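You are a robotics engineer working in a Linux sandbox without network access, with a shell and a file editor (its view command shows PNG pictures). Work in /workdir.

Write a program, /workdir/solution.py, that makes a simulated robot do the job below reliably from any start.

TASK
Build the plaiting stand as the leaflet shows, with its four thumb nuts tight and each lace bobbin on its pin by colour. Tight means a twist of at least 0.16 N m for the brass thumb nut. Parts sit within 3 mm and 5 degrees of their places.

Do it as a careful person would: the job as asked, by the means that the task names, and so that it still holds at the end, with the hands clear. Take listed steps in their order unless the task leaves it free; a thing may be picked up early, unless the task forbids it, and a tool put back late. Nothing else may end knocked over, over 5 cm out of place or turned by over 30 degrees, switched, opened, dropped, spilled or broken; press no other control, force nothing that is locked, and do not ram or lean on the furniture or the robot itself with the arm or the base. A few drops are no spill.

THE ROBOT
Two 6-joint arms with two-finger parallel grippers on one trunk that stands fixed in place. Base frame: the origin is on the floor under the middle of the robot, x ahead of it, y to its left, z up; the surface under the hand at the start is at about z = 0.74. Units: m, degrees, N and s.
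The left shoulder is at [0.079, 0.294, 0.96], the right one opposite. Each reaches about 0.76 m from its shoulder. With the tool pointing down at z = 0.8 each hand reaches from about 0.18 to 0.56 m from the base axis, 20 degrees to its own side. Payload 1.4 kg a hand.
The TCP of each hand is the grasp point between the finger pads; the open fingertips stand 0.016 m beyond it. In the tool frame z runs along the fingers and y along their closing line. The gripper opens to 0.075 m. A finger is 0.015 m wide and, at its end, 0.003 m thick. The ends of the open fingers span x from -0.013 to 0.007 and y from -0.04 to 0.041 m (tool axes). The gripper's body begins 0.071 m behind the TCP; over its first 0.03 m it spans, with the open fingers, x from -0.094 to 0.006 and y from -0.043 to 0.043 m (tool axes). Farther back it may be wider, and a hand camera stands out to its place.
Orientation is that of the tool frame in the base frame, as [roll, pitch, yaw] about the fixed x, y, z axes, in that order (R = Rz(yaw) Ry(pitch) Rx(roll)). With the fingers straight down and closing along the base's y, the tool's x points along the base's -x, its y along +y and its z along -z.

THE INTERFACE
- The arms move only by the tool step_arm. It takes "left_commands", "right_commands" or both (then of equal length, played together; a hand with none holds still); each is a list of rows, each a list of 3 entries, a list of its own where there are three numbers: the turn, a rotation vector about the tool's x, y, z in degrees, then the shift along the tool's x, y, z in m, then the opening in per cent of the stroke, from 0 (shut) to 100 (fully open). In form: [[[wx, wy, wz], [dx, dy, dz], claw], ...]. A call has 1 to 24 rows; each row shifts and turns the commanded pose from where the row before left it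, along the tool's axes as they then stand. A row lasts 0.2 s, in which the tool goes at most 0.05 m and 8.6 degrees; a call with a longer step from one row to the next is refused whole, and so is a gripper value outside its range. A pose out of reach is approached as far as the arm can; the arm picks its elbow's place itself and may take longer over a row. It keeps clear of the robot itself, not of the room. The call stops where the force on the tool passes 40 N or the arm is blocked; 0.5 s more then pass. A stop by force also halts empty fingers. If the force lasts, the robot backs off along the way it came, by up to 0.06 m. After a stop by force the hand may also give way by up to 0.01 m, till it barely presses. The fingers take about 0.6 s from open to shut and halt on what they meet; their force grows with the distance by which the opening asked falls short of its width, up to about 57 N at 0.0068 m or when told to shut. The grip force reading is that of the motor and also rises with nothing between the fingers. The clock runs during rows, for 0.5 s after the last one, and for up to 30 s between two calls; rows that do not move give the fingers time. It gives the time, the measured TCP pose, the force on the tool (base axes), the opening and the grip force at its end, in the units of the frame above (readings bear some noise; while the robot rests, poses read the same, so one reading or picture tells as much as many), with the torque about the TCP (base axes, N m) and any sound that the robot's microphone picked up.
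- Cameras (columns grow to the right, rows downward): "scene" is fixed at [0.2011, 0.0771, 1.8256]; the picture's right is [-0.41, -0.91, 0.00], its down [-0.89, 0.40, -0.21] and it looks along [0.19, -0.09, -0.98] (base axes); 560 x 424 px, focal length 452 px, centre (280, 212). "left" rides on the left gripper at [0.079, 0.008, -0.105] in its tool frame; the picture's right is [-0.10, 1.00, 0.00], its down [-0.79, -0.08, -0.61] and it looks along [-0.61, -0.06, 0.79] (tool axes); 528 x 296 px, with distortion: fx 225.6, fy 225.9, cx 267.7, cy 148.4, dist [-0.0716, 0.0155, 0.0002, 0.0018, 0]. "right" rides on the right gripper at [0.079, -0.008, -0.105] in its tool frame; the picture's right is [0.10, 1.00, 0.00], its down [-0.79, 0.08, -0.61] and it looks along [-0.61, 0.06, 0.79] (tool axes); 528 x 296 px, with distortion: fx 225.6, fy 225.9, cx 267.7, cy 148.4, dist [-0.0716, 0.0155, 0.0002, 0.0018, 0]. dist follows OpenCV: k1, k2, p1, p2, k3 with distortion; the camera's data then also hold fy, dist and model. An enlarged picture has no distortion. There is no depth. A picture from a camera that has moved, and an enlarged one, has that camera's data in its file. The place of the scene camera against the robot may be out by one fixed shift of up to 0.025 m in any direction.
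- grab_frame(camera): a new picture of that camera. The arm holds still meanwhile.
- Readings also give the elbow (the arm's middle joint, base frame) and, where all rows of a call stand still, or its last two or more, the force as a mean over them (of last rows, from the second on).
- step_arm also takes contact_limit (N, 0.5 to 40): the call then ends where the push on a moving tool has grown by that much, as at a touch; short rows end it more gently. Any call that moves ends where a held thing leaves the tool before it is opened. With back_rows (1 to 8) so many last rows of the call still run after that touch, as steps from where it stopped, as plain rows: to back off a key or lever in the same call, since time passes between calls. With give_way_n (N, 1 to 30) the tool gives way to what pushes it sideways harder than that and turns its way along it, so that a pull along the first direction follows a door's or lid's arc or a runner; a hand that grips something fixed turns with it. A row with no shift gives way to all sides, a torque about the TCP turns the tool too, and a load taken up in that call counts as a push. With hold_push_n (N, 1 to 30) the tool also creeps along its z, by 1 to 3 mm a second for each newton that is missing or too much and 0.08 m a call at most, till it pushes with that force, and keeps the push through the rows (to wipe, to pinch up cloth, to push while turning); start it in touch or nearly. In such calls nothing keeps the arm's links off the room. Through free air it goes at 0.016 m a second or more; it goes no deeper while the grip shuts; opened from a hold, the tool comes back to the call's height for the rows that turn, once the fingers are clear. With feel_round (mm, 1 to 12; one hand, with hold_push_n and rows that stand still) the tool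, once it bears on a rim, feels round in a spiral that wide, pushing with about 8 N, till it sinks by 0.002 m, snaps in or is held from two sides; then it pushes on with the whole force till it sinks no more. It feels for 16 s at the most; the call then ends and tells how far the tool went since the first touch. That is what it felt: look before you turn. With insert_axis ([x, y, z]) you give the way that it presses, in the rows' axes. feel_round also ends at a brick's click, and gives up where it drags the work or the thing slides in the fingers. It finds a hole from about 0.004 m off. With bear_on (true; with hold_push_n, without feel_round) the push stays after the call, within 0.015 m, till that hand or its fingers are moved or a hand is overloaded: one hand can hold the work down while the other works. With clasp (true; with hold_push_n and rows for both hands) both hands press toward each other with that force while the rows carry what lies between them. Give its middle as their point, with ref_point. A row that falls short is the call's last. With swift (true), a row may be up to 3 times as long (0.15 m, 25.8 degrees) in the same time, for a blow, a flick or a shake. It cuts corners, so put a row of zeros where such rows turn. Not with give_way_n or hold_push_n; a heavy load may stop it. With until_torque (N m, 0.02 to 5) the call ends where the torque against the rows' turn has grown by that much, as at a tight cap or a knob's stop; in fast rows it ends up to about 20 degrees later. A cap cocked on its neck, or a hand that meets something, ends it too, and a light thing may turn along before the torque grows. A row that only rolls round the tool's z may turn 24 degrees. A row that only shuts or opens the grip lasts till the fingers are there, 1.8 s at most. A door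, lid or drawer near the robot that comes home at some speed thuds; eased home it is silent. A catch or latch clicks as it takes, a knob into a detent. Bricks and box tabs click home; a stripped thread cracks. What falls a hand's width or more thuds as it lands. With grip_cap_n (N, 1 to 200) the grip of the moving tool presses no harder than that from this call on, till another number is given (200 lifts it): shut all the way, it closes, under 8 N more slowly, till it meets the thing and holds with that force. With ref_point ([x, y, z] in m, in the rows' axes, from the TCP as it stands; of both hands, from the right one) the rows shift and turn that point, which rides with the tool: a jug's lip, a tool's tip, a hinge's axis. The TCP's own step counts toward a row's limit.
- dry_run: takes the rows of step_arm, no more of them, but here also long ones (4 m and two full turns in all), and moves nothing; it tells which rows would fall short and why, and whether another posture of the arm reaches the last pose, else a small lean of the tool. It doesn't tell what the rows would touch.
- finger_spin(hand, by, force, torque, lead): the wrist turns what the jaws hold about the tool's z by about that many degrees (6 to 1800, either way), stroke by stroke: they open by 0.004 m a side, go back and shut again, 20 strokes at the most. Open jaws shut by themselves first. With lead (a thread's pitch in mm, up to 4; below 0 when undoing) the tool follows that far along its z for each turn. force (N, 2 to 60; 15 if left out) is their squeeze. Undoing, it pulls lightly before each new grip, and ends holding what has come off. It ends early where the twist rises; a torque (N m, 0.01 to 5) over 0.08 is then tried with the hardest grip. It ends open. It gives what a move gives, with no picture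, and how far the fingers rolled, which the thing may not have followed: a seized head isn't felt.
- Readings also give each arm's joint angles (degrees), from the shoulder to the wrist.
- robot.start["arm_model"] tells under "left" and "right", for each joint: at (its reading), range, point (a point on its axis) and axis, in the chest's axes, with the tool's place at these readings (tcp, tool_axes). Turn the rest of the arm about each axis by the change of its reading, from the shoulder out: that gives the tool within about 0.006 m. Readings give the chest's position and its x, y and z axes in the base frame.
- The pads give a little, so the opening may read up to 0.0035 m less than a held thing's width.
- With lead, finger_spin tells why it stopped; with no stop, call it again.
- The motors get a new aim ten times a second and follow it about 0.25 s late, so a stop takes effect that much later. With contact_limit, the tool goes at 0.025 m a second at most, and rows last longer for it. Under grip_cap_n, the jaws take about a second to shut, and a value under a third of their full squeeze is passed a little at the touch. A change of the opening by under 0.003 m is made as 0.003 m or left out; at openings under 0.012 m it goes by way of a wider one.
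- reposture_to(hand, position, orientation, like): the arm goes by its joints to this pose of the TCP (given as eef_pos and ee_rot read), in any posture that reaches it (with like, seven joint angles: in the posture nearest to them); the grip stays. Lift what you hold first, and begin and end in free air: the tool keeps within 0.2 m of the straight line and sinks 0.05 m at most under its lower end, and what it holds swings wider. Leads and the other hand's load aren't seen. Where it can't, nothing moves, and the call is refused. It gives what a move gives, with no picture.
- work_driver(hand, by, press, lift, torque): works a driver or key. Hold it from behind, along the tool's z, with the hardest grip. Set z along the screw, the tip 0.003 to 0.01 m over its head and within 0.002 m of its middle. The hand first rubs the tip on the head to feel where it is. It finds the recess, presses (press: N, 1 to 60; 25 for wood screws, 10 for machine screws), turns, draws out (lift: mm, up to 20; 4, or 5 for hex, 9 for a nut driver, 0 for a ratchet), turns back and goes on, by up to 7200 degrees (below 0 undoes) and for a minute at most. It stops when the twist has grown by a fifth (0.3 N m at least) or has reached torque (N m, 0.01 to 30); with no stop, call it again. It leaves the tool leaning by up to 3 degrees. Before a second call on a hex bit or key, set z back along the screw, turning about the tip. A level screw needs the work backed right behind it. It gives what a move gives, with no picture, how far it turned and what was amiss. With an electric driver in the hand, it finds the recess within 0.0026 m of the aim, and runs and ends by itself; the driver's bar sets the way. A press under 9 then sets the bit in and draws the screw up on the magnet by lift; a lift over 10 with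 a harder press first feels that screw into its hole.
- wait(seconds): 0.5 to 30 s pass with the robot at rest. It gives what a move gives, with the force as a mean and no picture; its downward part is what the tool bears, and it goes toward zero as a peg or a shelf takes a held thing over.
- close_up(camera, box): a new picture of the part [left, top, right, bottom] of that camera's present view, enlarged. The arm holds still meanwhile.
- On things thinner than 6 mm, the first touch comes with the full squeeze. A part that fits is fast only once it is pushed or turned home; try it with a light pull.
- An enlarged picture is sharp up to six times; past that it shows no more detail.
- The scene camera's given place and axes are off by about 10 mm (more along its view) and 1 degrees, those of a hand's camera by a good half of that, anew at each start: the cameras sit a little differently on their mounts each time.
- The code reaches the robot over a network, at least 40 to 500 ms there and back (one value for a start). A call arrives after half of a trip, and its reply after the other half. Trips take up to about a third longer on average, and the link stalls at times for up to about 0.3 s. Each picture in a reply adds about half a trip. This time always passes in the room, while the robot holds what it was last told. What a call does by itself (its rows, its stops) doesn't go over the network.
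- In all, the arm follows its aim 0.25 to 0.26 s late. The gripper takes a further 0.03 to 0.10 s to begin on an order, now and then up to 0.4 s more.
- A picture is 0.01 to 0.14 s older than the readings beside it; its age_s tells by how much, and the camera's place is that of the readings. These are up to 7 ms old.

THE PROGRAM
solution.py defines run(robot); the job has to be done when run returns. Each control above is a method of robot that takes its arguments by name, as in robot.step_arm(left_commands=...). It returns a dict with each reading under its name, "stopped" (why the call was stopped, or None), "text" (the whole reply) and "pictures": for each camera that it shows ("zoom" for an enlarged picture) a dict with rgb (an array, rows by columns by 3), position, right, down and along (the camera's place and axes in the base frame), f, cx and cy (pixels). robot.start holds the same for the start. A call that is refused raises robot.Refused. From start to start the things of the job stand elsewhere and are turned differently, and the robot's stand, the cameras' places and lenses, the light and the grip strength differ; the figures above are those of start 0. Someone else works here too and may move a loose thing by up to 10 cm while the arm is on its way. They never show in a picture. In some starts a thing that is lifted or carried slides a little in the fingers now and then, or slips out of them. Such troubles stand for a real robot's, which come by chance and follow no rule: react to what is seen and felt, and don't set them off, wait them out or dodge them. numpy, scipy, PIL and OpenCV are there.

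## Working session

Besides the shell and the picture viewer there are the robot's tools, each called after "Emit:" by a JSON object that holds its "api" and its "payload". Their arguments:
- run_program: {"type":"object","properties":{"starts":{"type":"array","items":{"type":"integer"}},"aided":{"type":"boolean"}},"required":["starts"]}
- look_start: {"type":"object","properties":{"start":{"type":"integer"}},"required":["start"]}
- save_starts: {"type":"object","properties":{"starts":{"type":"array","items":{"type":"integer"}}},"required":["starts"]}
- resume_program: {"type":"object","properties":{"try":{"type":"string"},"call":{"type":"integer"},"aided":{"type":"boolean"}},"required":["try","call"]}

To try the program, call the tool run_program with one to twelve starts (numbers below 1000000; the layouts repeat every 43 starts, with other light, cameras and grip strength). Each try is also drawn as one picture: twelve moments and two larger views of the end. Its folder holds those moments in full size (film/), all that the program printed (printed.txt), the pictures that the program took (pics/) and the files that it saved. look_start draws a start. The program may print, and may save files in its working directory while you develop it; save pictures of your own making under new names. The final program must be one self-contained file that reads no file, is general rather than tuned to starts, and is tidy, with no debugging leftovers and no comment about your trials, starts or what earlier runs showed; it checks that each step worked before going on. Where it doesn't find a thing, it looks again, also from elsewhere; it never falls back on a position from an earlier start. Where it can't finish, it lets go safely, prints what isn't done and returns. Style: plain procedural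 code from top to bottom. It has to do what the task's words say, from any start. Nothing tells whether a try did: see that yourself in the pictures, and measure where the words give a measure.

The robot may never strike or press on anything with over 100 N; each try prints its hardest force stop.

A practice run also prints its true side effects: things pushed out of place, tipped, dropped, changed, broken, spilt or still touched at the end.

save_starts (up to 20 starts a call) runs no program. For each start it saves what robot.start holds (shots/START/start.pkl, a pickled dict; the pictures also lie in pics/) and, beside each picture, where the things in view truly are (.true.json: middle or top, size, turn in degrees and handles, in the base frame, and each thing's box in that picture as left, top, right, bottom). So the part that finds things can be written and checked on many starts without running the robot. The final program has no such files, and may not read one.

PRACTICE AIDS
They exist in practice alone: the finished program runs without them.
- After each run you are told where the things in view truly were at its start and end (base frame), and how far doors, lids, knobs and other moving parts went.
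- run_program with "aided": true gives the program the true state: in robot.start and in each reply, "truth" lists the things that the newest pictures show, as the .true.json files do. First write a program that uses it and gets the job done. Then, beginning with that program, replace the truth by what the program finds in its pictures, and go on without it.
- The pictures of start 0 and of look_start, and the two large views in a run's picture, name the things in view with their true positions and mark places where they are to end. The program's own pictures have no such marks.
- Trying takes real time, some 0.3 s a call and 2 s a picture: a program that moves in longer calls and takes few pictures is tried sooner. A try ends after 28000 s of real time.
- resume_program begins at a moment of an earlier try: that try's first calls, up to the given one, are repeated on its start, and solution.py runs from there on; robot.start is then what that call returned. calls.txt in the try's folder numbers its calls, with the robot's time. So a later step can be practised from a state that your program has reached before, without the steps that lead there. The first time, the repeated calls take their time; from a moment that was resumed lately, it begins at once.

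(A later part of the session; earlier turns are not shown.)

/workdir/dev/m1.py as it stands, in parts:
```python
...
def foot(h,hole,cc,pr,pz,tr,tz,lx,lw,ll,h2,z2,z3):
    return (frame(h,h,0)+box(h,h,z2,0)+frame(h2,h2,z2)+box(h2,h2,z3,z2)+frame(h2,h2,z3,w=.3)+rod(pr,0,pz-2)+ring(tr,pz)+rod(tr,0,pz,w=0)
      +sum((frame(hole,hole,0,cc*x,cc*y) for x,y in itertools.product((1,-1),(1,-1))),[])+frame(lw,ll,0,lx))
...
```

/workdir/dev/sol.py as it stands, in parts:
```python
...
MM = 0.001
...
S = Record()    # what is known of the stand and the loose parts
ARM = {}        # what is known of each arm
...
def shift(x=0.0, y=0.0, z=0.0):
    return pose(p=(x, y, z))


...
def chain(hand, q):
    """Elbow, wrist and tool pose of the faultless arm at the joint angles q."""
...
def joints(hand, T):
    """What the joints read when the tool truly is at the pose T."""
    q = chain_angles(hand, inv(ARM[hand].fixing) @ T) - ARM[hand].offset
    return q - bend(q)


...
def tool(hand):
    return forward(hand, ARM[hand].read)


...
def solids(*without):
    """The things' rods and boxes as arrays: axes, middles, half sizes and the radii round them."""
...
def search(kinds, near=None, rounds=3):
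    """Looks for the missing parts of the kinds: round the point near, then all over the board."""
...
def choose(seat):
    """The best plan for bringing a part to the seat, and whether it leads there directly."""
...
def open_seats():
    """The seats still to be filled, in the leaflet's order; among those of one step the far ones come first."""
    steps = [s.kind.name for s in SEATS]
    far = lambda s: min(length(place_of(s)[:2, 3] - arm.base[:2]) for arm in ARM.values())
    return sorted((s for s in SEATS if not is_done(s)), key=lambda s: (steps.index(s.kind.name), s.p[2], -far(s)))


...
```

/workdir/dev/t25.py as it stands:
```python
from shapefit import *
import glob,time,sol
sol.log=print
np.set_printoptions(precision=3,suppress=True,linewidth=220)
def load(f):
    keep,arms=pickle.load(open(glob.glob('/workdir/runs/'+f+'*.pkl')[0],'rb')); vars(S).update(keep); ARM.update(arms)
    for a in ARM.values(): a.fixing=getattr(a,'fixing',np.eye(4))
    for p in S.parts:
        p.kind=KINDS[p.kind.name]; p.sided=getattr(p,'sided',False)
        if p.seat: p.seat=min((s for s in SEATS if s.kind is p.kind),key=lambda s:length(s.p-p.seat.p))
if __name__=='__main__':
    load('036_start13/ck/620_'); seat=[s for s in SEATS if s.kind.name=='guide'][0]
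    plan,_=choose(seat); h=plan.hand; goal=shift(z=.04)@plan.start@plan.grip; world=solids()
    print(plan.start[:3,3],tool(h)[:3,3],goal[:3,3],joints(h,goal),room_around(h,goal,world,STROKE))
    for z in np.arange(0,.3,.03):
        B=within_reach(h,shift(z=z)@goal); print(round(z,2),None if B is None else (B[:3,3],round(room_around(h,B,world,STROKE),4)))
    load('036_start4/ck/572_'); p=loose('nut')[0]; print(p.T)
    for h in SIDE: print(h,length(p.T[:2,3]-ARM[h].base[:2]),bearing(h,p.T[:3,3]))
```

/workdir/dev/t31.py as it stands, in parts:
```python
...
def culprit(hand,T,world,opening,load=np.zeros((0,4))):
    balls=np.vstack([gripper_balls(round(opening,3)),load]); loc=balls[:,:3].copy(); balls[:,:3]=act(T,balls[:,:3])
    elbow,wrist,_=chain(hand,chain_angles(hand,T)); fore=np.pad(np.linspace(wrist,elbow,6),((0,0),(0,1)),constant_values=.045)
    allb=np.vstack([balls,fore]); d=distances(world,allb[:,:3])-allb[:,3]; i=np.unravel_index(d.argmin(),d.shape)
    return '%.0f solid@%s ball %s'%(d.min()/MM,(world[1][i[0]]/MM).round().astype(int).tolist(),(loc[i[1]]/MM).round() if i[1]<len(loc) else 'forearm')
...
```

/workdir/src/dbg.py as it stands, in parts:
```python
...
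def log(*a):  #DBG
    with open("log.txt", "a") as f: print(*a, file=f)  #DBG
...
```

View /tmp/v.png

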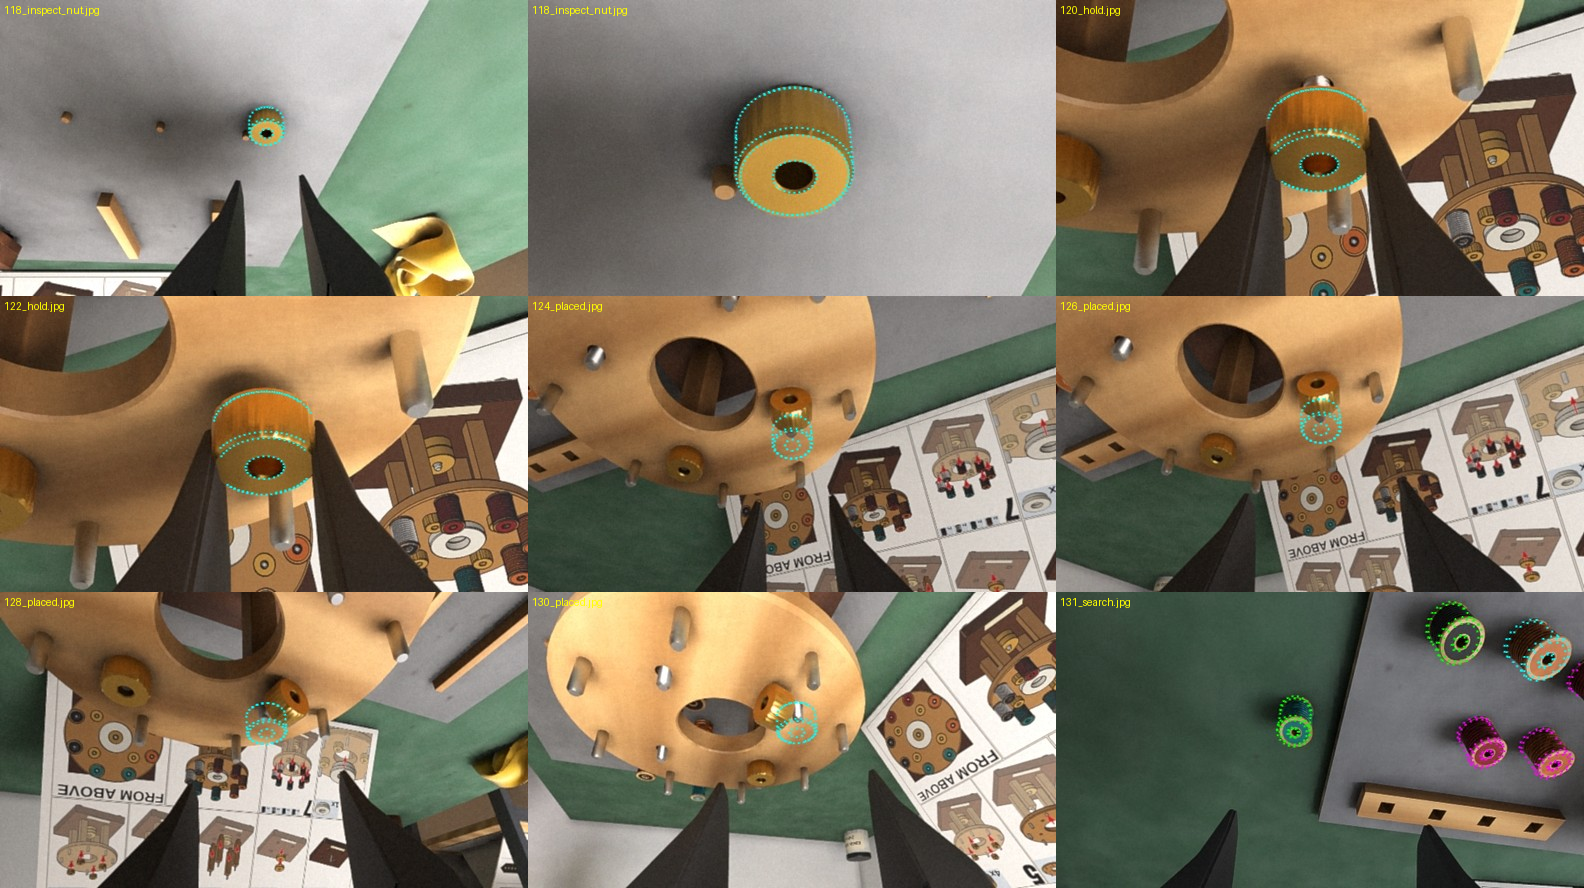

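View /workdir/runs/041_start44/film.png

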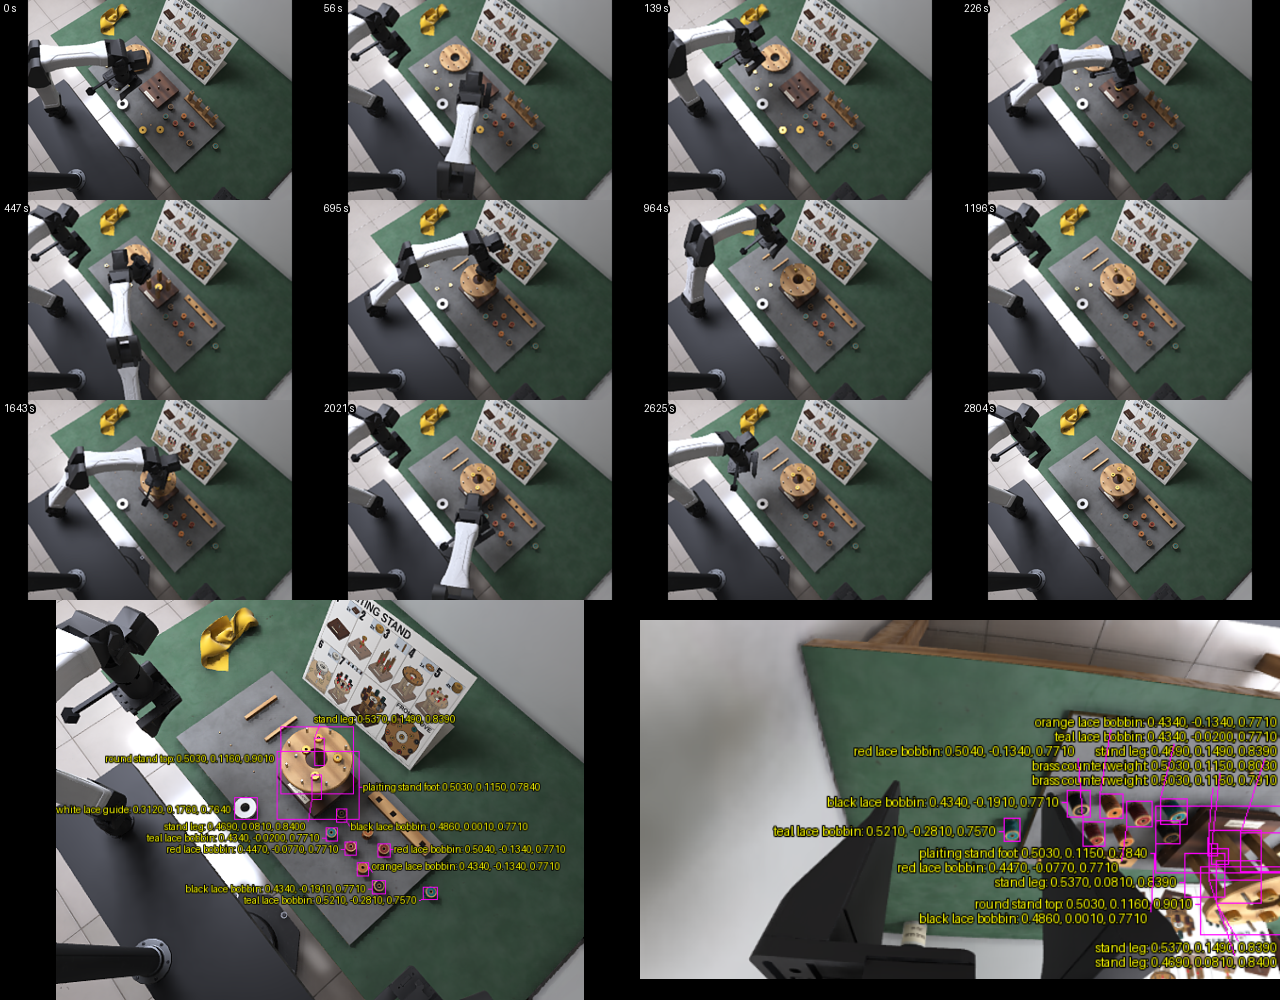

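```bash
cd /workdir/runs; for r in 036 037 038 039 040 041; do echo "== $r"; cat ${r}_start*/log.txt 2>/dev/null | grep TROUBLE | sort | uniq -c | sort -rn; done; cd /workdir/dev; python3 brief.py 041_start8 'set_top' | cut -c1-700
```

```text
== 036
     10 TROUBLE the fingers do not get round the weight
      9 TROUBLE the nut does not go onto its seat
      8 TROUBLE no way is open to take a nut
      8 TROUBLE no clear way for the right hand
      6 TROUBLE a top is not to be found
      3 TROUBLE the leg does not go onto its seat
      1 TROUBLE the top has left the fingers
      1 TROUBLE the top does not go onto its seat
      1 TROUBLE the nut is not on its seat
      1 TROUBLE the nut has left the fingers
      1 TROUBLE the left hand did not get through
      1 TROUBLE the fingers do not get round the nut
      1 TROUBLE the fingers do not get round the leg
== 037
     27 TROUBLE no clear way for the right hand
     25 TROUBLE no clear way for the left hand
     12 TROUBLE no way is open to take a nut
      7 TROUBLE the right hand did not get through
      2 TROUBLE the bobbin has left the fingers
      1 TROUBLE the top has left the fingers
      1 TROUBLE the nut has left the fingers
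      1 TROUBLE the leg does not go onto its seat
      1 TROUBLE the guide has left the fingers
      1 TROUBLE the fingers do not get round the nut
      1 TROUBLE the fingers do not get round the guide
== 038
== 039
== 040
== 041
     16 TROUBLE the left hand did not get through
      3 TROUBLE the nut does not go onto its seat
      3 TROUBLE a nut is not to be found
      2 TROUBLE the top does not go onto its seat
      2 TROUBLE the nut is not on its seat
      2 TROUBLE no way is open to take a nut
      1 TROUBLE the way to the guide is blocked
      1 TROUBLE the nut has left the fingers
      1 TROUBLE the leg does not go onto its seat
nut[left 25] i0.84(0.8,-1.1,-0.1) g1.0 c19.7 |H437 a(-0.5,0.7,-3.3) P0.79(0.0,-0.0,0.5) =placed_nut@445/787s
 strokes left 35 38 -82 . . . . . . . . . . . . . . . . . . STOP: LEFT STOPPED IN ROW 5 (LEFT HAND): THE TORQUE GREW BY  . 0.17 0.22 0.27 0.28 0.31 P0.76(0.0,-0.1,0.4) =set_nut@507/1007s
 nut[left 20] i0.82(0.6,-0.6,-0.1) g-0.4 c19.8 |H522 a(-0.8,0.8,-2.6) P0.78(0.0,-0.1,0.7) =placed_nut@530/1047s
 strokes left 25 42 -78 . . . . . . . . . . . . . . . . . STOP: LEFT STOPPED IN ROW 19 (LEFT HAND): THE TORQUE GREW BY . STOP: LEFT STOPPED IN ROW 4 (LEFT HAND): THE TORQUE GREW BY  . 0.07 0.17 0.19 0.22 0.2 0.27 0.31 P0.68(0.2,-0.5,0.1) =set_nut@591/1253s
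 nut[left 15] i0.79(2.7,2.4,-0.2) g0.7 c18.8 |H605 a(-0.1,0.4,-8.2) a(0.2,-0.1,-8.7) TROUBLE THE NUT DOES NOT GO ONTO ITS SEAT =trouble@613/1301s
 TROUBLE NO WAY IS OPEN TO TAKE A NUT =trouble@620/1325s
 nut[left 15] i0.81(3.2,1.6,-0.1) g-0.6 c18.5 |H637 a(1.5,-0.3,-0.1) a(-0.1,-0.0,-8.3) a(2.2,0.6,0.1) a(-0.2,0.2,-8.8) a(2.3,-0.5,-0.6) a(-0.2,0.4,-8.9) a(1.3,1.1,-7.0) a(3.6,1.9,-0.5) a(0.8,0.4,-8.9) a(-1.1,-0.5,-9.2) TROUBLE THE NUT DOES NOT GO ONTO ITS SEAT =trouble@669/1411s
 nut[left 90] i0.73(4.0,-0.7,0.1) g-0.3 c11.0 nut[right 70] i0.66(-0.3,-3.1,-3.3) g-0.2 c18.4 STOP: RIGHT STOPPED IN ROW 12 (RIGHT HAND): THE HELD THING L TROUBLE THE NUT HAS LEFT THE FINGERS =trouble@702/1523s
 nut[left 20] i0.83(0.4,-1.8,-0.0) g-0.7 c18.4 |H727 a(0.7,0.4,-3.6) P0.72(0.0,0.3,-4.7) P0.66(-0.4,-0.1,-4.4) P0.68(-0.2,-0.5,-5.2) P0.74(0.0,0.3,-4.6) TROUBLE THE NUT IS NOT ON ITS SEAT =trouble@741/1592s
 TROUBLE NO WAY IS OPEN TO TAKE A NUT =trouble@935/1988s
 nut[left 15] i0.81(3.4,1.8,-0.1) g-0.4 c18.4 |H1164 a(-0.1,0.3,3.2) HOLD0.82(-1.9,0.0,-1.3,0.0,0.0,-0.0) a(0.4,0.8,1.3) a(-0.3,0.4,1.6) a(0.2,2.4,1.8) a(-0.3,2.4,1.9) a(-0.4,0.9,2.0) a(-1.4,2.6,1.9) a(-0.8,1.9,2.1) a(1.0,-0.6,2.2) a(-0.5,0.9,2.2) |H1200 a(0.3,-0.1,2.1) a(-1.8,1.4,2.1) a(-0.3,0.9,2.3) a(-1.3,-0.0,2.3) a(-1.9,1.8,2.2) a(0.8,-0.3,2.5) a(-2.9,1.3,2.2) a(-1.8,-0.0,2.5) a(-0.5,0.5,2.5) a(-2.4,1.2,2.7) TROUBLE THE NUT DOES NOT GO ONTO ITS SEAT =trouble@1232/2493s
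```

```bash
cd /workdir/runs/041_start8; awk '/call 591/,/call 741/' log.txt | grep -v "^ *\[" | grep -v "likely\|seen nut\|stand 1.0" | cut -c1-170 | head -120; awk '/call 591/,/call 741/' log.txt | grep -o "\[[0-9]*_[a-z_]*" | tr -d '[' | tr '\n' ' '
```

```text
== checkpoint set_nut: call 591 t=1253.9 wall=13:18:46 cpu=214
plan nut left tilt 15 cost 23.5 yaws -90 -31 lean 0 0 width 0.021
inspect nut 0.79 [ 2.7  2.4 -0.2  0.   0.   0. ]
   at grip [-0.2 -0.7  0.7  0.   0.1  0.3]
   closed 0.0188 50.4 [-0.6 -0.  -0.6  0.  -0.2 -0.3]
   stand 3.0 0.75 0.72 [ 0.49 -0.43  0.26  0.08  0.03  0.25]
   hold 0.84 0.71 [ 0.96  0.14  0.87  0.02  0.07 -0.  ]
== checkpoint hover_nut: call 605 t=1290.7 wall=13:19:50 cpu=222
   attempt 0 [-0.1  0.4 -8.2] offset [0. 0. 0.] drift [-0.4  0.3 -4.2  0.3  0.6 -0.1] [2.1, -1.6, 1.3] 1294.0
   hold 0.86 0.71 [-0.09  0.02  0.17  0.01  0.07 -0.  ]
      seen [-0.4  0.3 -8.5]
      thread 2.7 3.7
   attempt 1 [ 0.2 -0.1 -8.7] offset [ 1.2 -0.6  0. ] drift [-0.5  0.5 -4.2  0.3  0.6 -0.1] [3.0, 0.0, 0.9] 1298.0
   hold 0.85 0.72 [-0.07  0.01  0.13  0.01  0.04 -0.  ]
      seen [ 0.4 -0.  -8.7]
      thread 3.5 3.2
TROUBLE the nut does not go onto its seat
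== checkpoint trouble: call 613 t=1301.9 wall=13:20:30 cpu=223
TROUBLE no way is open to take a nut
== checkpoint trouble: call 620 t=1325.2 wall=13:21:07 cpu=227
plan nut left tilt 15 cost 21.8 yaws -90 15 lean 0 0 width 0.021
inspect nut 0.81 [ 3.2  1.6 -0.1  0.   0.   0. ]
   at grip [-0.3  0.5 -0.6  0.1  0.3  0.2]
   closed 0.0185 50.0 [ 1.3  0.  -0.1  0.  -0.3 -0. ]
   stand 3.0 0.8 0.65 [-0.03  0.04  0.54  0.02 -0.03  0.03]
   hold 0.8 0.65 [ 0.56  0.13  0.7   0.02  0.06 -0.01]
== checkpoint hover_nut: call 637 t=1368.1 wall=13:22:13 cpu=236
   attempt 0 [ 1.5 -0.3 -0.1] offset [0. 0. 0.] drift [-0.3  0.3 -2.   0.1  0.4 -0.2] [2.7, -1.3, 3.8] 1371.3
   hold 0.84 0.65 [-0.1   0.05  0.25  0.    0.09 -0.  ]
      seen [ 1.9 -0.  -0.1]
      thread -1.3 4.1
   attempt 1 [-0.1 -0.  -8.3] offset [-0.3  0.   0. ] drift [ 0.2  0.3 -2.   0.1  0.4 -0.2] [2.2, -1.4, 0.7] 1375.4
   hold 0.87 0.65 [-0.13  0.01  0.19  0.    0.05 -0.  ]
      seen [-0.3  0.2 -8.6]
      thread 2.9 3.5
   attempt 2 [2.2 0.6 0.1] offset [1.5 0.3 0. ] drift [ 0.3  0.3 -2.   0.1  0.4 -0.2] [1.9, -2.2, 4.8] 1379.4
   hold 0.85 0.65 [-0.07  0.    0.14  0.    0.04 -0.  ]
      seen [ 2.3  0.2 -0.1]
      thread -0.9 4.4
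   attempt 3 [-0.2  0.2 -8.8] offset [-0.3  0.   0. ] drift [ 0.4  0.5 -2.   0.1  0.4 -0.2] [2.5, -0.8, 0.8] 1383.5
   hold 0.89 0.65 [-0.11 -0.01  0.13 -0.    0.02  0.  ]
      seen [-0.1  0.3 -8.9]
      thread 3.3 3.6
   attempt 4 [ 2.3 -0.5 -0.6] offset [1.5 0.3 0. ] drift [ 0.4  0.6 -2.   0.1  0.4 -0.2] [1.0, -1.3, 4.4] 1387.6
   hold 0.86 0.64 [-0.04 -0.    0.09  0.    0.01 -0.  ]
      seen [ 2.6 -0.1 -0.4]
      thread -0.5 4.4
   attempt 5 [-0.2  0.4 -8.9] offset [0. 0. 0.] drift [ 0.6  0.4 -2.   0.1  0.4 -0.2] [1.7, -0.8, 1.5] 1391.6
   hold 0.9 0.64 [-0.07 -0.01  0.09  0.    0.01 -0.  ]
      seen [-0.1  0.5 -9. ]
      thread 3.4 3.7
   attempt 6 [ 1.3  1.1 -7. ] offset [1.5 0.3 0. ] drift [ 0.5  0.5 -2.   0.1  0.4 -0.2] [1.4, -1.3, 0.8] 1395.6
   hold 0.91 0.64 [-0.04 -0.    0.08  0.    0.   -0.  ]
      seen [ 0.9  0.5 -7.3]
      thread 2.9 1.8
   attempt 7 [ 3.6  1.9 -0.5] offset [2.4 0.6 0. ] drift [ 0.3  0.9 -2.   0.1  0.4 -0.2] [3.8, -2.2, 4.0] 1399.7
   hold 0.88 0.64 [-0.04  0.    0.06  0.   -0.01 -0.  ]
      seen [ 3.7  1.6 -0.5]
      thread 0.6 5.4
   attempt 8 [ 0.8  0.4 -8.9] offset [0. 0. 0.] drift [ 0.7  1.5 -2.   0.1  0.4 -0.2] [3.1, -1.1, 2.0] 1403.7
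   hold 0.9 0.64 [ 0.01 -0.01  0.09 -0.   -0.01  0.  ]
      seen [ 0.6  0.4 -9.1]
      thread 3.9 3.3
   attempt 9 [-1.1 -0.5 -9.2] offset [-0.6 -0.3 -0. ] drift [ 0.9  1.7 -2.   0.1  0.4 -0.2] [0.9, 0.3, 0.3] 1407.8
   hold 0.91 0.64 [-0.03 -0.    0.05 -0.   -0.02  0.  ]
      seen [-0.6  0.1 -9.2]
      thread 3.1 4.2
TROUBLE the nut does not go onto its seat
== checkpoint trouble: call 669 t=1411.5 wall=13:24:53 cpu=240
plan nut left tilt 20 cost 8.3 yaws -60 -75 lean 0 0 width 0.021
plan nut left tilt 20 cost 7.9 yaws -45 -75 lean 0 0 width 0.021
plan nut left tilt 20 cost 8.3 yaws -45 -75 lean 0 0 width 0.021
plan nut left tilt 20 cost 7.9 yaws -60 -75 lean 0 0 width 0.021
plan nut left tilt 90 cost 49.8 yaws 91 30 lean 90 90 width 0.012
inspect nut 0.73 [ 4.  -0.7  0.1  0.  -1.7 -0.2]
      settle [-0.4  2.4 -0.3 -0.1  0.2  0.1]
   at grip [ 0.4  0.6 -0.3  0.   0.1  0.1]
   closed 0.011 50.4 [-0.3  0.7 -1.  -0.1 -0.1  0.1]
plan nut left tilt 20 cost 8.3 yaws -60 -75 lean 0 0 width 0.021
plan nut left tilt 20 cost 7.9 yaws -45 -75 lean 0 0 width 0.021
plan nut left tilt 20 cost 8.3 yaws -45 -75 lean 0 0 width 0.021
plan nut left tilt 20 cost 7.9 yaws -60 -75 lean 0 0 width 0.021
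plan nut right tilt 70 cost 21.5 yaws 30 45 lean 90 20 width 0.021
inspect nut 0.66 [-0.3 -3.1 -3.3 -0.2  0.3 -0.4]
   at grip [ 0.3 -0.5 -0.2 -0.1 -0.1  0.2]
   closed 0.0184 49.5 [-0.  -0.1  0.  -0.   0.   0. ]
   stop: right stopped in row 12 (right hand): the held thing left the tool; the commanded pose is now the measured one
TROUBLE the nut has left the fingers
== checkpoint trouble: call 702 t=1523.3 wall=13:27:58 cpu=277
plan nut left tilt 20 cost 7.9 yaws -45 -75 lean 0 0 width 0.021
inspect nut 0.83 [ 0.4 -1.8 -0.   0.   0.   0. ]
      settle [ 3.4  2.5  0.4  0.3 -0.5  0. ]
      settle [ 1.6  2.4  0.6  0.3 -0.2  0.1]
      settle [ 2.2  1.4  0.6  0.2 -0.3 -0. ]
      settle [ 1.9  0.8 -0.3  0.2 -0.3 -0. ]
      settle [ 1.1  0.7 -0.3  0.2 -0.2  0. ]
      settle [ 0.9  0.9 -0.2  0.2 -0.1  0. ]
   at grip [ 0.4  0.6 -0.7  0.   0.1 -0.1]
   closed 0.0184 50.1 [-0.7 -0.7  0.3 -0.2  0.2 -0.1]
   stand 3.0 0.66 0.65 [ 0.17 -0.22 -0.34 -0.12 -0.   -0.16]
   hold 0.85 0.64 [-0.35  0.12 -0.1   0.01  0.06 -0.  ]
== checkpoint hover_nut: call 727 t=1570.0 wall=13:29:03 cpu=285
   attempt 0 [ 0.7  0.4 -3.6] offset [0. 0. 0.] drift [ 0.6  0.2 -3.5 -0.1  0.6 -0.1] [3.5, -0.8, -0.7] 1573.3
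   hold 0.88 0.64 [-0.05  0.03  0.07 -0.    0.04  0.  ]
      seen [ 0.2  0.2 -3.7]
      thread -0.3 0.3
   stand 2.0 0.67 0.66 [-0.14  1.07 -0.62 -0.   -0.01  0.  ]
   in place? nut 0.72 0.99 [ 0.   0.3 -4.7 -0.   0.  -0. ]
   stand 3.0 0.72 0.86 [-1.16 -0.51  0.54  0.04 -0.03 -0.02]
   in place? nut 0.66 0.99 [-0.4 -0.1 -4.4  0.1 -0.   0. ]
   stand 3.0 0.74 0.92 [-0.07 -0.29 -0.17  0.01  0.03 -0.06]
   in place? nut 0.68 0.99 [-0.2 -0.5 -5.2  0.1 -0.  -0. ]
   stand 3.0 0.71 0.6 [ 0.9   1.55 -0.27 -0.07  0.02  0.4 ]
   in place? nut 0.74 0.99 [ 0.   0.3 -4.6 -0.   0.  -0. ]
TROUBLE the nut is not on its seat
== checkpoint trouble: call 741 t=1592.4 wall=13:29:44 cpu=288
232_inspect_nut 233_stand 234_hold 235_stand 236_hold 237_stand 238_hold 239_seen_nut 240_seen_nut 241_search 242_inspect_nut 243_stand 244_hold 245_stand 246_hold 247_stand 248_hold 249_stand 250_hold 251_stand 252_hold 253_stand 254_hold 255_stand 256_hold 257_stand 258_hold 259_stand 260_hold 261_stand 262_hold 263_stand 264_hold 265_inspect_nut 266_inspect_nut 267_seen_nut 268_search 269_inspect_nut 270_stand 271_hold 272_stand 273_hold 274_stand 275_placed 276_stand 277_placed 278_stand 279_placed 280_stand 281_placed 
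```

```bash
cd /workdir/runs; cat > /workdir/dev/nutstats.py <<'E'
import glob,re
num=lambda s:[float(x) for x in re.findall(r'-?\d+\.?\d*',s)]
for f in sorted(glob.glob('/workdir/runs/0[2-4]*/log.txt')):
    cur=None; out=[]; lastplan=''; kind=None
    for l in open(f):
        t=l.strip()
        if t.startswith('plan '): lastplan=t
        if t.startswith('inspect'):
            kind=t.split()[1]
            if kind=='nut':
                m=re.search(r'lean (\d+) (\d+)',lastplan); out.append('|'+(m.group(1)+'>'+m.group(2) if m else '?'))
        if kind=='nut':
            if t.startswith('attempt'): out.append('%.1f'%num(t)[3])
            if t.startswith('TROUBLE'): out.append('T('+t[8:30]+')')
            if 'set_nut' in t: out.append('OK')
            if t.startswith('in place? nut'): out.append('P%.1f'%num(t)[4])
    s=' '.join(out)
    if re.search(r'\|[1-9]\d>|-[789]\.\d|T\(the nut',s): print(f.split('/')[3],s[:700])
E
python3 /workdir/dev/nutstats.py
```

```text
036_start11 |? -7.8 5.4 T(the nut does not go on) |? T(the nut does not go on) |? |? T(the nut does not go on) |? |? T(the nut does not go on) |? |? T(the fingers do not get)
036_start2 |? -4.6 P0.5 OK |? T(the nut has left the f) |? -4.1 P-0.4 OK |? -9.5 -0.7 -0.6 -9.1 -0.6 -8.6 -8.6 -0.4 -0.2 -0.5 -0.7 -0.6 -9.4 -0.8 -0.5 -9.1 -0.8 -9.1 -0.7 -9.0 -8.5 -0.6 -9.2 -8.3 -9.3 -8.8 -9.0 -9.1 -9.0 -0.7 -0.7 -0.4 -0.7 -0.5 -0.6 -0.6 T(the nut does not go on) |? -9.5 -9.5 -8.1 -0.9 -1.0 -8.5 -0.9 -0.6 -0.6 -8.3 -0.8 -0.5 -9.1 -0.9 -1.5 -9.9 -1.5 -1.3 -1.4 -1.1 -1.4 -1.4 -1.3 -10.0 -8.6 -0.7 -0.7 -9.0 -0.4 -8.8 -0.7 -0.2 -9.0 -9.0 -0.4 -9.0 T(the nut does not go on) |? -9.5 -9.7 -1.5 -1.1 -1.5 -9.7 -9.5 -1.4 -1.3 -9.7 -0.9 -9.6 -5.7 P-3.2 P-3.4 P-3.6 P-4.0 T(the nut is not on its ) |? 1.2 1.3 1.3 1.6 1.7 2.0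 2.0 2.3 2.3 2.6 2.5 2.5 2.0 2.1 1.8 2.1 2.2 1.9 1.9 2.1 1.9 2.0 2.1 2.1 2.
037_start2 |0>0 -4.8 P-0.1 P0.3 OK |0>0 -2.5 P1.4 P-0.2 OK |0>0 T(the nut has left the f) |0>90 T(the fingers do not get) |0>90 T(no clear way for the l) |90>20 |0>0 -4.5 P1.3 P0.3 OK T(no clear way for the l) T(no clear way for the l) T(no clear way for the l) T(no clear way for the l) T(no clear way for the l) T(no clear way for the l) T(no clear way for the l) T(no clear way for the l) T(no clear way for the l) T(no clear way for the l) T(no clear way for the l) T(no clear way for the l)
037_start4 |0>0 -4.2 P-0.5 P0.5 OK |0>0 -3.4 P0.4 P-0.1 OK |0>0 -0.2 -3.8 P-0.6 P0.1 OK T(the right hand did not) T(the right hand did not) T(the right hand did not) T(the right hand did not) T(the right hand did not) T(the right hand did not) T(the right hand did not) |82>39 |90>90 |90>0 |0>0 -4.1 P0.6 P0.4 OK
041_start44 |0>0 -3.8 -4.6 P-0.2 P0.5 OK |0>0 -4.1 P0.3 P-0.2 P0.8 P0.0 T(the nut is not on its ) |0>0 -2.1 -2.0 -1.8 -2.0 -1.4 -1.5 -3.8 P0.6 P-0.1 OK |0>0 -5.2 P0.5 P-0.4 OK T(a nut is not to be fou) T(a nut is not to be fou) T(a nut is not to be fou)
041_start8 |0>0 -3.3 P0.5 P0.4 OK |0>0 -2.6 P0.7 P0.1 OK |0>0 -8.2 -8.7 T(the nut does not go on) T(no way is open to take) |0>0 -0.1 -8.3 0.1 -8.8 -0.6 -8.9 -7.0 -0.5 -8.9 -9.2 T(the nut does not go on) |90>90 |90>20 T(the nut has left the f) |0>0 -3.6 P-4.7 P-4.4 P-5.2 P-4.6 T(the nut is not on its ) T(no way is open to take) |0>0 3.2 1.3 1.6 1.8 1.9 2.0 1.9 2.1 2.2 2.2 2.1 2.1 2.3 2.3 2.2 2.5 2.2 2.5 2.5 2.7 T(the nut does not go on)
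```

```bash
cd /workdir/runs/041_start8; ls dbg | grep inspect_nut | grep pkl; cat > /tmp/nutv.py <<'E'
import pickle,sys,glob,numpy as np,cv2
ims=[]
for a in sys.argv[1:]:
    run,n=a.split(':'); d=pickle.load(open(glob.glob(f'/workdir/runs/{run}/dbg/{int(n):03d}_*.pkl')[0],'rb'))
    im=d['pics'][-1]['img']; c=im[38:258,154:374]; c=cv2.resize(c,None,fx=1.8,fy=1.8,interpolation=cv2.INTER_CUBIC); cv2.putText(c,a,(4,14),0,.5,(255,255,0)); ims.append(c)
while len(ims)%4: ims.append(ims[0]*0)
cv2.imwrite('/tmp/v.png',np.vstack([np.hstack(ims[i:i+4]) for i in range(0,len(ims),4)])[...,::-1])
E
N=$(ls dbg | grep inspect_nut | grep pkl | cut -c1-3 | sed 's/^/041_start8:/' | tr '\n' ' '); python3 /tmp/nutv.py $N
```

```text
202_inspect_nut.pkl
217_inspect_nut.pkl
232_inspect_nut.pkl
242_inspect_nut.pkl
265_inspect_nut.pkl
266_inspect_nut.pkl
269_inspect_nut.pkl
552_inspect_nut.pkl
```

View /tmp/v.png

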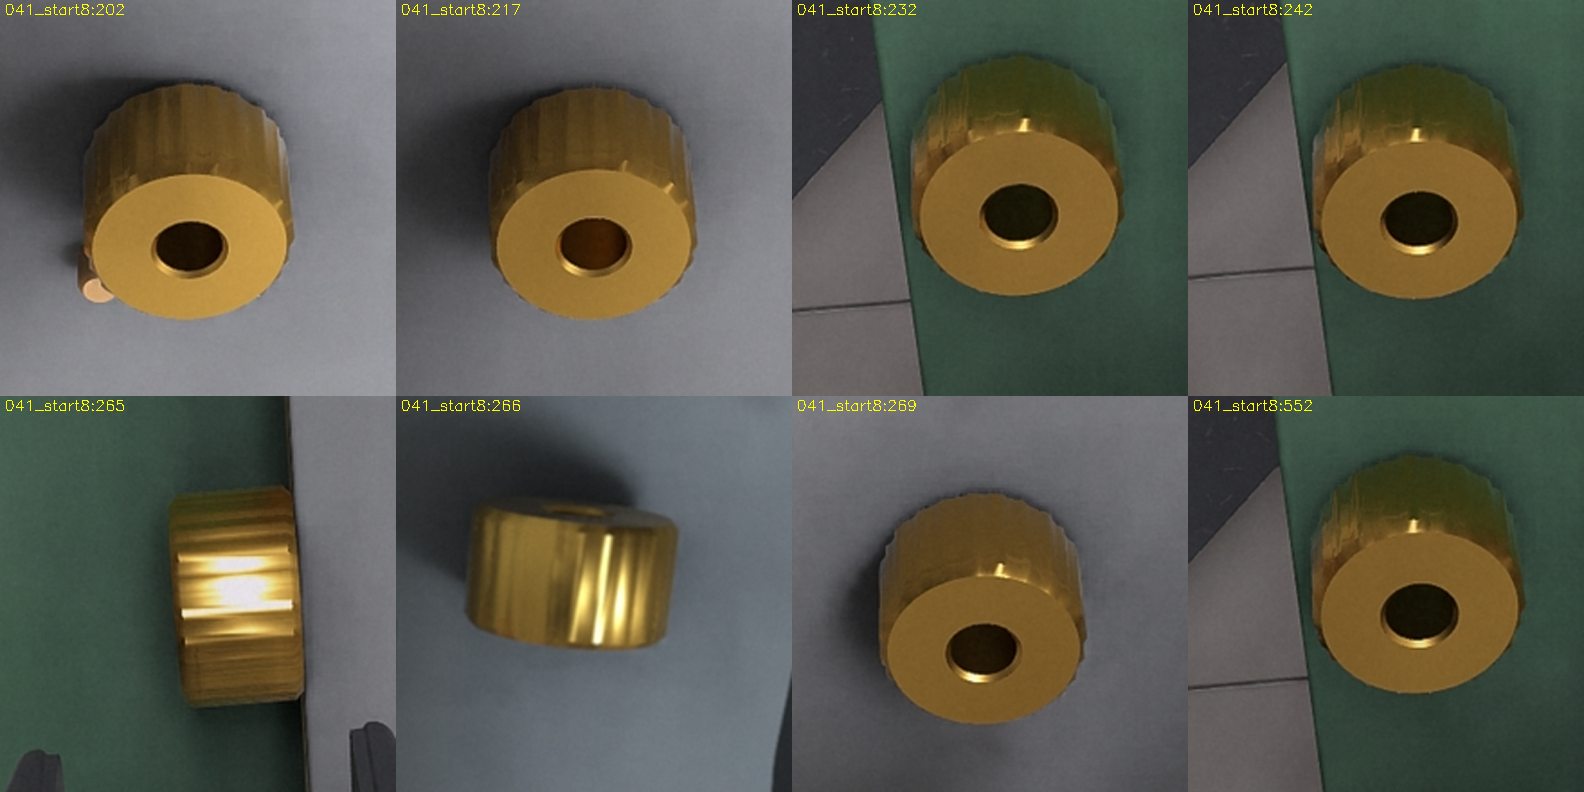

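```bash
cd /workdir/runs/041_start3; grep -n "set_nut" log.txt | tail -1; awk '/set_nut/{n++} n>=4' log.txt | cut -c1-200 | head -50; cat printed.txt | head -30; tail -n +1 calls.txt | wc -l; cat /workdir/dev/t31.py
```

```text
606:== checkpoint set_nut: call 597 t=1587.0 wall=13:40:36 cpu=139
== checkpoint set_nut: call 597 t=1587.0 wall=13:40:36 cpu=139
plan guide left tilt 10 cost 18.1 yaws -75 -14 lean 0 0 width 0.058
plan guide left tilt 25 cost 22.4 yaws -75 -29 lean 0 0 width 0.058
plan guide left tilt 10 cost 14.1 yaws 15 -14 lean 0 0 width 0.058
plan guide left tilt -10 cost 25.8 yaws 15 76 lean 0 0 width 0.058
plan guide left tilt -30 cost 40.1 yaws 45 30 lean 0 0 width 0.058
   winding way 121 [array([272., 149., 950.]), array([255., 168., 888.]), array([230., 136., 816.]), array([202.,  89., 824.])]
inspect guide 0.96 [ 1.2 -1.6  0.4  0.1 -0.  -0. ]
   [159_inspect_guide t=1624.6]
      settle [-0.8  4.5 27.4  0.7  0.7  1.2]
      settle [16.4 -4.5 14.5 -2.  -3.8  1.2]
      settle [18.1 -5.7 11.8 -2.2 -4.1  0.9]
      settle [18.9 -5.9 11.8 -2.3 -4.3  1. ]
      settle [19.3 -6.1 11.8 -2.3 -4.3  0.9]
TROUBLE the way to the guide is blocked
== checkpoint trouble: call 608 t=1633.5 wall=13:42:55 cpu=181
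plan guide left tilt 10 cost 18.1 yaws -75 -14 lean 0 0 width 0.058
plan guide left tilt 25 cost 22.4 yaws -75 -29 lean 0 0 width 0.058
plan guide left tilt 10 cost 14.1 yaws 15 -14 lean 0 0 width 0.058
plan guide left tilt -10 cost 25.8 yaws 15 76 lean 0 0 width 0.058
plan guide left tilt -30 cost 52.0 yaws 45 30 lean 0 0 width 0.058
   winding way 2 [array([203.,  87., 825.])]
TROUBLE the left hand did not get through
== checkpoint trouble: call 610 t=1666.3 wall=13:46:25 cpu=218
plan guide left tilt 10 cost 18.1 yaws -75 -14 lean 0 0 width 0.058
plan guide left tilt 25 cost 22.4 yaws -75 -29 lean 0 0 width 0.058
plan guide left tilt 10 cost 14.1 yaws 15 -14 lean 0 0 width 0.058
plan guide left tilt -10 cost 25.8 yaws 15 76 lean 0 0 width 0.058
plan guide left tilt -30 cost 66.0 yaws 45 30 lean 0 0 width 0.058
   winding way 0 [array([203.,  87., 825.])]
TROUBLE the left hand did not get through
== checkpoint trouble: call 612 t=1699.0 wall=13:49:56 cpu=257
plan guide left tilt 10 cost 18.1 yaws -75 -14 lean 0 0 width 0.058
plan guide left tilt 25 cost 22.4 yaws -75 -29 lean 0 0 width 0.058
plan guide left tilt 10 cost 14.1 yaws 15 -14 lean 0 0 width 0.058
plan guide left tilt -10 cost 25.8 yaws 15 76 lean 0 0 width 0.058
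plan guide left tilt -30 cost 80.0 yaws 45 30 lean 0 0 width 0.058
   winding way 0 [array([203.,  87., 825.])]
TROUBLE the left hand did not get through
== checkpoint trouble: call 614 t=1719.8 wall=13:51:59 cpu=275
plan guide left tilt 10 cost 18.1 yaws -75 -14 lean 0 0 width 0.058
plan guide left tilt 25 cost 22.4 yaws -75 -29 lean 0 0 width 0.058
plan guide left tilt 10 cost 14.1 yaws 15 -14 lean 0 0 width 0.058
plan guide left tilt -10 cost 25.8 yaws 15 76 lean 0 0 width 0.058
plan guide left tilt -30 cost 94.0 yaws 45 30 lean 0 0 width 0.058
   winding way 2 [array([203.,  87., 825.])]
TROUBLE the left hand did not get through
== checkpoint trouble: call 616 t=1741.5 wall=13:54:15 cpu=295
plan guide left tilt 10 cost 18.1 yaws -75 -14 lean 0 0 width 0.058
plan guide left tilt 25 cost 22.4 yaws -75 -29 lean 0 0 width 0.058
Trying again: the way to the guide is blocked
Trying again: the left hand did not get through
Trying again: the left hand did not get through
Trying again: the left hand did not get through
Trying again: the left hand did not get through
Trying again: the left hand did not get through
Trying again: the left hand did not get through
Trying again: the left hand did not get through
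Trying again: the left hand did not get through
Trying again: the left hand did not get through
Trying again: the left hand did not get through
Trying again: the left hand did not get through
Trying again: the left hand did not get through
Trying again: the left hand did not get through
Trying again: the left hand did not get through
Trying again: the left hand did not get through
Stopped: a guide could not be fitted
Not done: guide, teal bobbin, orange bobbin, orange bobbin, red bobbin, red bobbin, black bobbin, black bobbin, teal bobbin
640
from t25 import *
sol.log=lambda *a: None
def culprit(hand,T,world,opening,load=np.zeros((0,4))):
    balls=np.vstack([gripper_balls(round(opening,3)),load]); loc=balls[:,:3].copy(); balls[:,:3]=act(T,balls[:,:3])
    elbow,wrist,_=chain(hand,chain_angles(hand,T)); fore=np.pad(np.linspace(wrist,elbow,6),((0,0),(0,1)),constant_values=.045)
    allb=np.vstack([balls,fore]); d=distances(world,allb[:,:3])-allb[:,3]; i=np.unravel_index(d.argmin(),d.shape)
    return '%.0f solid@%s ball %s'%(d.min()/MM,(world[1][i[0]]/MM).round().astype(int).tolist(),(loc[i[1]]/MM).round() if i[1]<len(loc) else 'forearm')
def explain(hand,start,goal,opening):
    arm,world=ARM[hand],solids(); load=part_balls(arm.part.kind,arm.hold) if arm.part else np.zeros((0,4))
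    free=lambda T: room_around(hand,T,world,opening,load)
    print('start',(start[:3,3]/MM).round(),joints(hand,start).round(),culprit(hand,start,world,opening,load))
    print('goal',(goal[:3,3]/MM).round(),joints(hand,goal).round(),culprit(hand,goal,world,opening,load))
    for z in np.arange(min(start[2,3],goal[2,3]),max(start[2,3],goal[2,3],.95)+.15,.03):
        A,B=(T if z<=T[2,3] else within_reach(hand,shift(z=z-T[2,3])@T) for T in (start,goal))
        if A is None or B is None: print(round(z,3),'None',A is None,B is None); continue
        out=[]
        for path in (line(start,A,.01),swing(hand,A,B,.015),line(B,goal,.01)):
            T=min(path,key=free); out.append(culprit(hand,T,world,opening,load))
        print(round(z,3),(A[:3,3]/MM).round(),(B[:3,3]/MM).round(),out)
if __name__=='__main__':
  for f in ('037_start11/ck/568_','037_start3/ck/605_','037_start2/ck/588_'):
    load(f); S.failed=[]; st=open_seats()[0]; plan,direct=choose(st); h=plan.hand
    print(f,st.kind.name,h,direct,plan.start[:3,3],lean(plan.start))
    rest=tool_pose([0.24,0.385*SIDE[OTHER[h]],1.0],0,5); print('other parked',length(gap(tool(OTHER[h]),rest)[:3]))
    if length(gap(tool(OTHER[h]),rest)[:3])>.02: print(route(OTHER[h],tool(OTHER[h]),rest,STROKE) is None)
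    explain(h,tool(h),shift(z=.04)@plan.start@plan.grip,max(plan.opening,ARM[h].gap))
```

View /workdir/runs/041_start3/film.png

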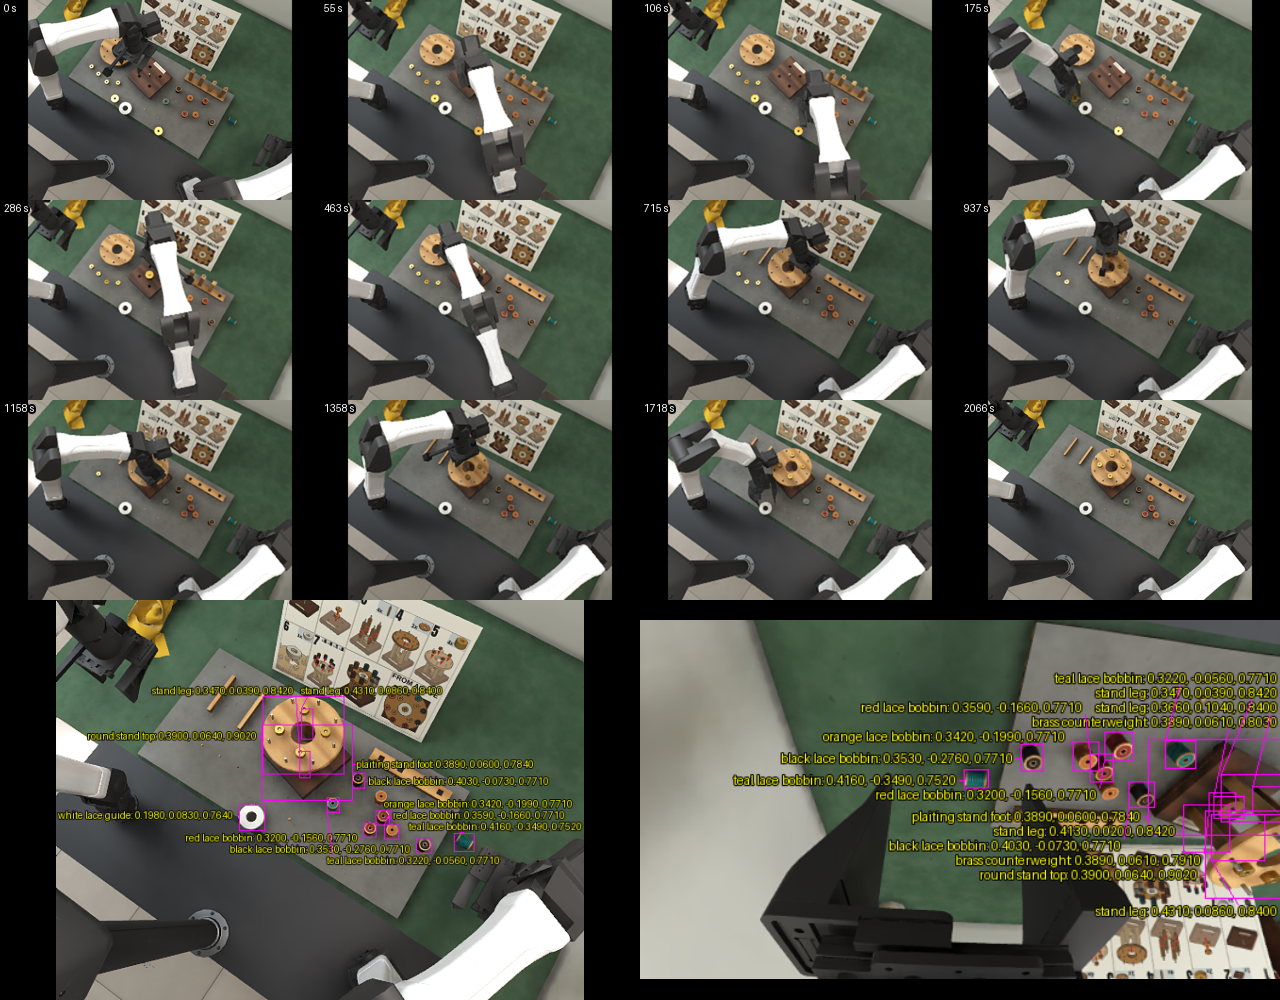

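```bash
cd /workdir/runs/041_start3; sed -n 596,612p calls.txt | cut -c1-260; cd /workdir/dev; cat > t35.py <<'E'
from t31 import *
load('041_start3/ck/597_'); S.failed=[]; st=open_seats()[0]; plan,direct=choose(st); h=plan.hand
print(h,direct,plan.cost,plan.start[:3,3],S.foot[:3,3])
G=plan.start@plan.grip
for z in (0,.012,.027,.04): print(z,(G[:3,3]/MM).round(),joints(h,shift(z=z)@G).round(),culprit(h,shift(z=z)@G,solids(plan.part),plan.opening))
print(G)
load('041_start3/ck/608_'); T=tool('left'); print(T,joints('left',T).round(),culprit('left',T,solids(),ARM['left'].gap)); print(S.reply['text'][:1500])
print(chain('left',ARM['left'].read)[:2])
load('041_start3/ck/610_'); T=tool('left'); print(T,joints('left',T).round(),culprit('left',T,solids(),ARM['left'].gap))
E
python3 t35.py
```

```text
596 1585.1 s close_up
597 1587.0 s wait
598 1619.6 s step_arm
599 1624.6 s step_arm
600 1625.0 s close_up
601 1625.4 s close_up
602 1627.0 s step_arm
603 1628.0 s step_arm
604 1629.0 s step_arm
605 1630.1 s step_arm
606 1631.1 s step_arm
607 1632.2 s step_arm
608 1633.5 s wait
609 1664.9 s step_arm
610 1666.3 s wait
611 1697.6 s step_arm
612 1699.0 s wait
left False 40.10157954530285 [0.196 0.083 0.764] [0.381 0.072 0.785]
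0 [202.  89. 784.] [ 29.  26. 136.  26.  61.  70.] 1 solid@[381, 72, 770] ball [-94. -62. -56.]
0.012 [202.  89. 784.] [ 29.  24. 136.  29.  61.  70.] 7 solid@[42, 0, 870] ball [  7.  62. -56.]
0.027 [202.  89. 784.] [ 29.  21. 135.  33.  61.  70.] 7 solid@[42, 0, 870] ball [  7.  62. -56.]
0.04 [202.  89. 784.] [ 29.  18. 134.  36.  61.  70.] 6 solid@[42, 0, 870] ball [  7.  45. -20.]
[[-0.612 -0.707 -0.354  0.202]
 [-0.612  0.707 -0.355  0.089]
 [ 0.501 -0.001 -0.866  0.784]
 [ 0.     0.     0.     1.   ]]
[[-0.641 -0.715 -0.279  0.223]
 [-0.602  0.694 -0.395  0.081]
 [ 0.476 -0.085 -0.875  0.808]
 [ 0.     0.     0.     1.   ]] [ 28.  21. 134.  28.  61.  70.] 0 solid@[381, 72, 892] ball [ -30.  -48. -101.]
time_s: 1633.5
left_eef_pos: [0.2195, 0.0805, 0.8101]
left_ee_rot: [-172.6, -28.5, -139.4]
left_force: [-4.0, 3.4, 6.0]
left_mean force: [-3.6, 3.18, 5.72]
left_moment: [-0.04, -0.13, 0.0]
left_finger_gap: 0.0683
left_grip_force: 0.1
left_joint angles: [28.4, 21.1, 0.0, 134.5, 27.7, 60.8, 70.0]
left_elbow: [0.1608, 0.2451, 1.2059]
right_eef_pos: [0.2419, -0.3869, 1.0024]
right_ee_rot: [179.9, 4.4, 179.2]
right_force: [0.9, -0.4, -0.3]
right_mean force: [0.11, 0.01, 0.23]
right_moment: [0.01, -0.01, 0.01]
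right_finger_gap: 0.0745
right_grip_force: 0.0
right_joint angles: [-22.4, -10.0, 0.0, 108.0, 77.9, 88.3, -21.5]
right_elbow: [0.0361, -0.29, 1.2199]
the left forearm leant on something, up to 23 N
chest position: [-0.0006, 0.0001, 0.9601]
chest axes: [[1.0, 0.0, 0.0005], [0.0, 1.0, -0.0002], [-0.0005, 0.0002, 1.0]]
(array([0.161, 0.245, 1.206]), array([0.298, 0.171, 1.008]))
[[-0.626 -0.717 -0.307  0.221]
 [-0.609  0.695 -0.381  0.082]
 [ 0.487 -0.051 -0.872  0.813]
 [ 0.     0.     0.     1.   ]] [ 28.  21. 133.  31.  61.  70.] -2 solid@[381, 72, 892] ball [ -30.  -48. -101.]
```

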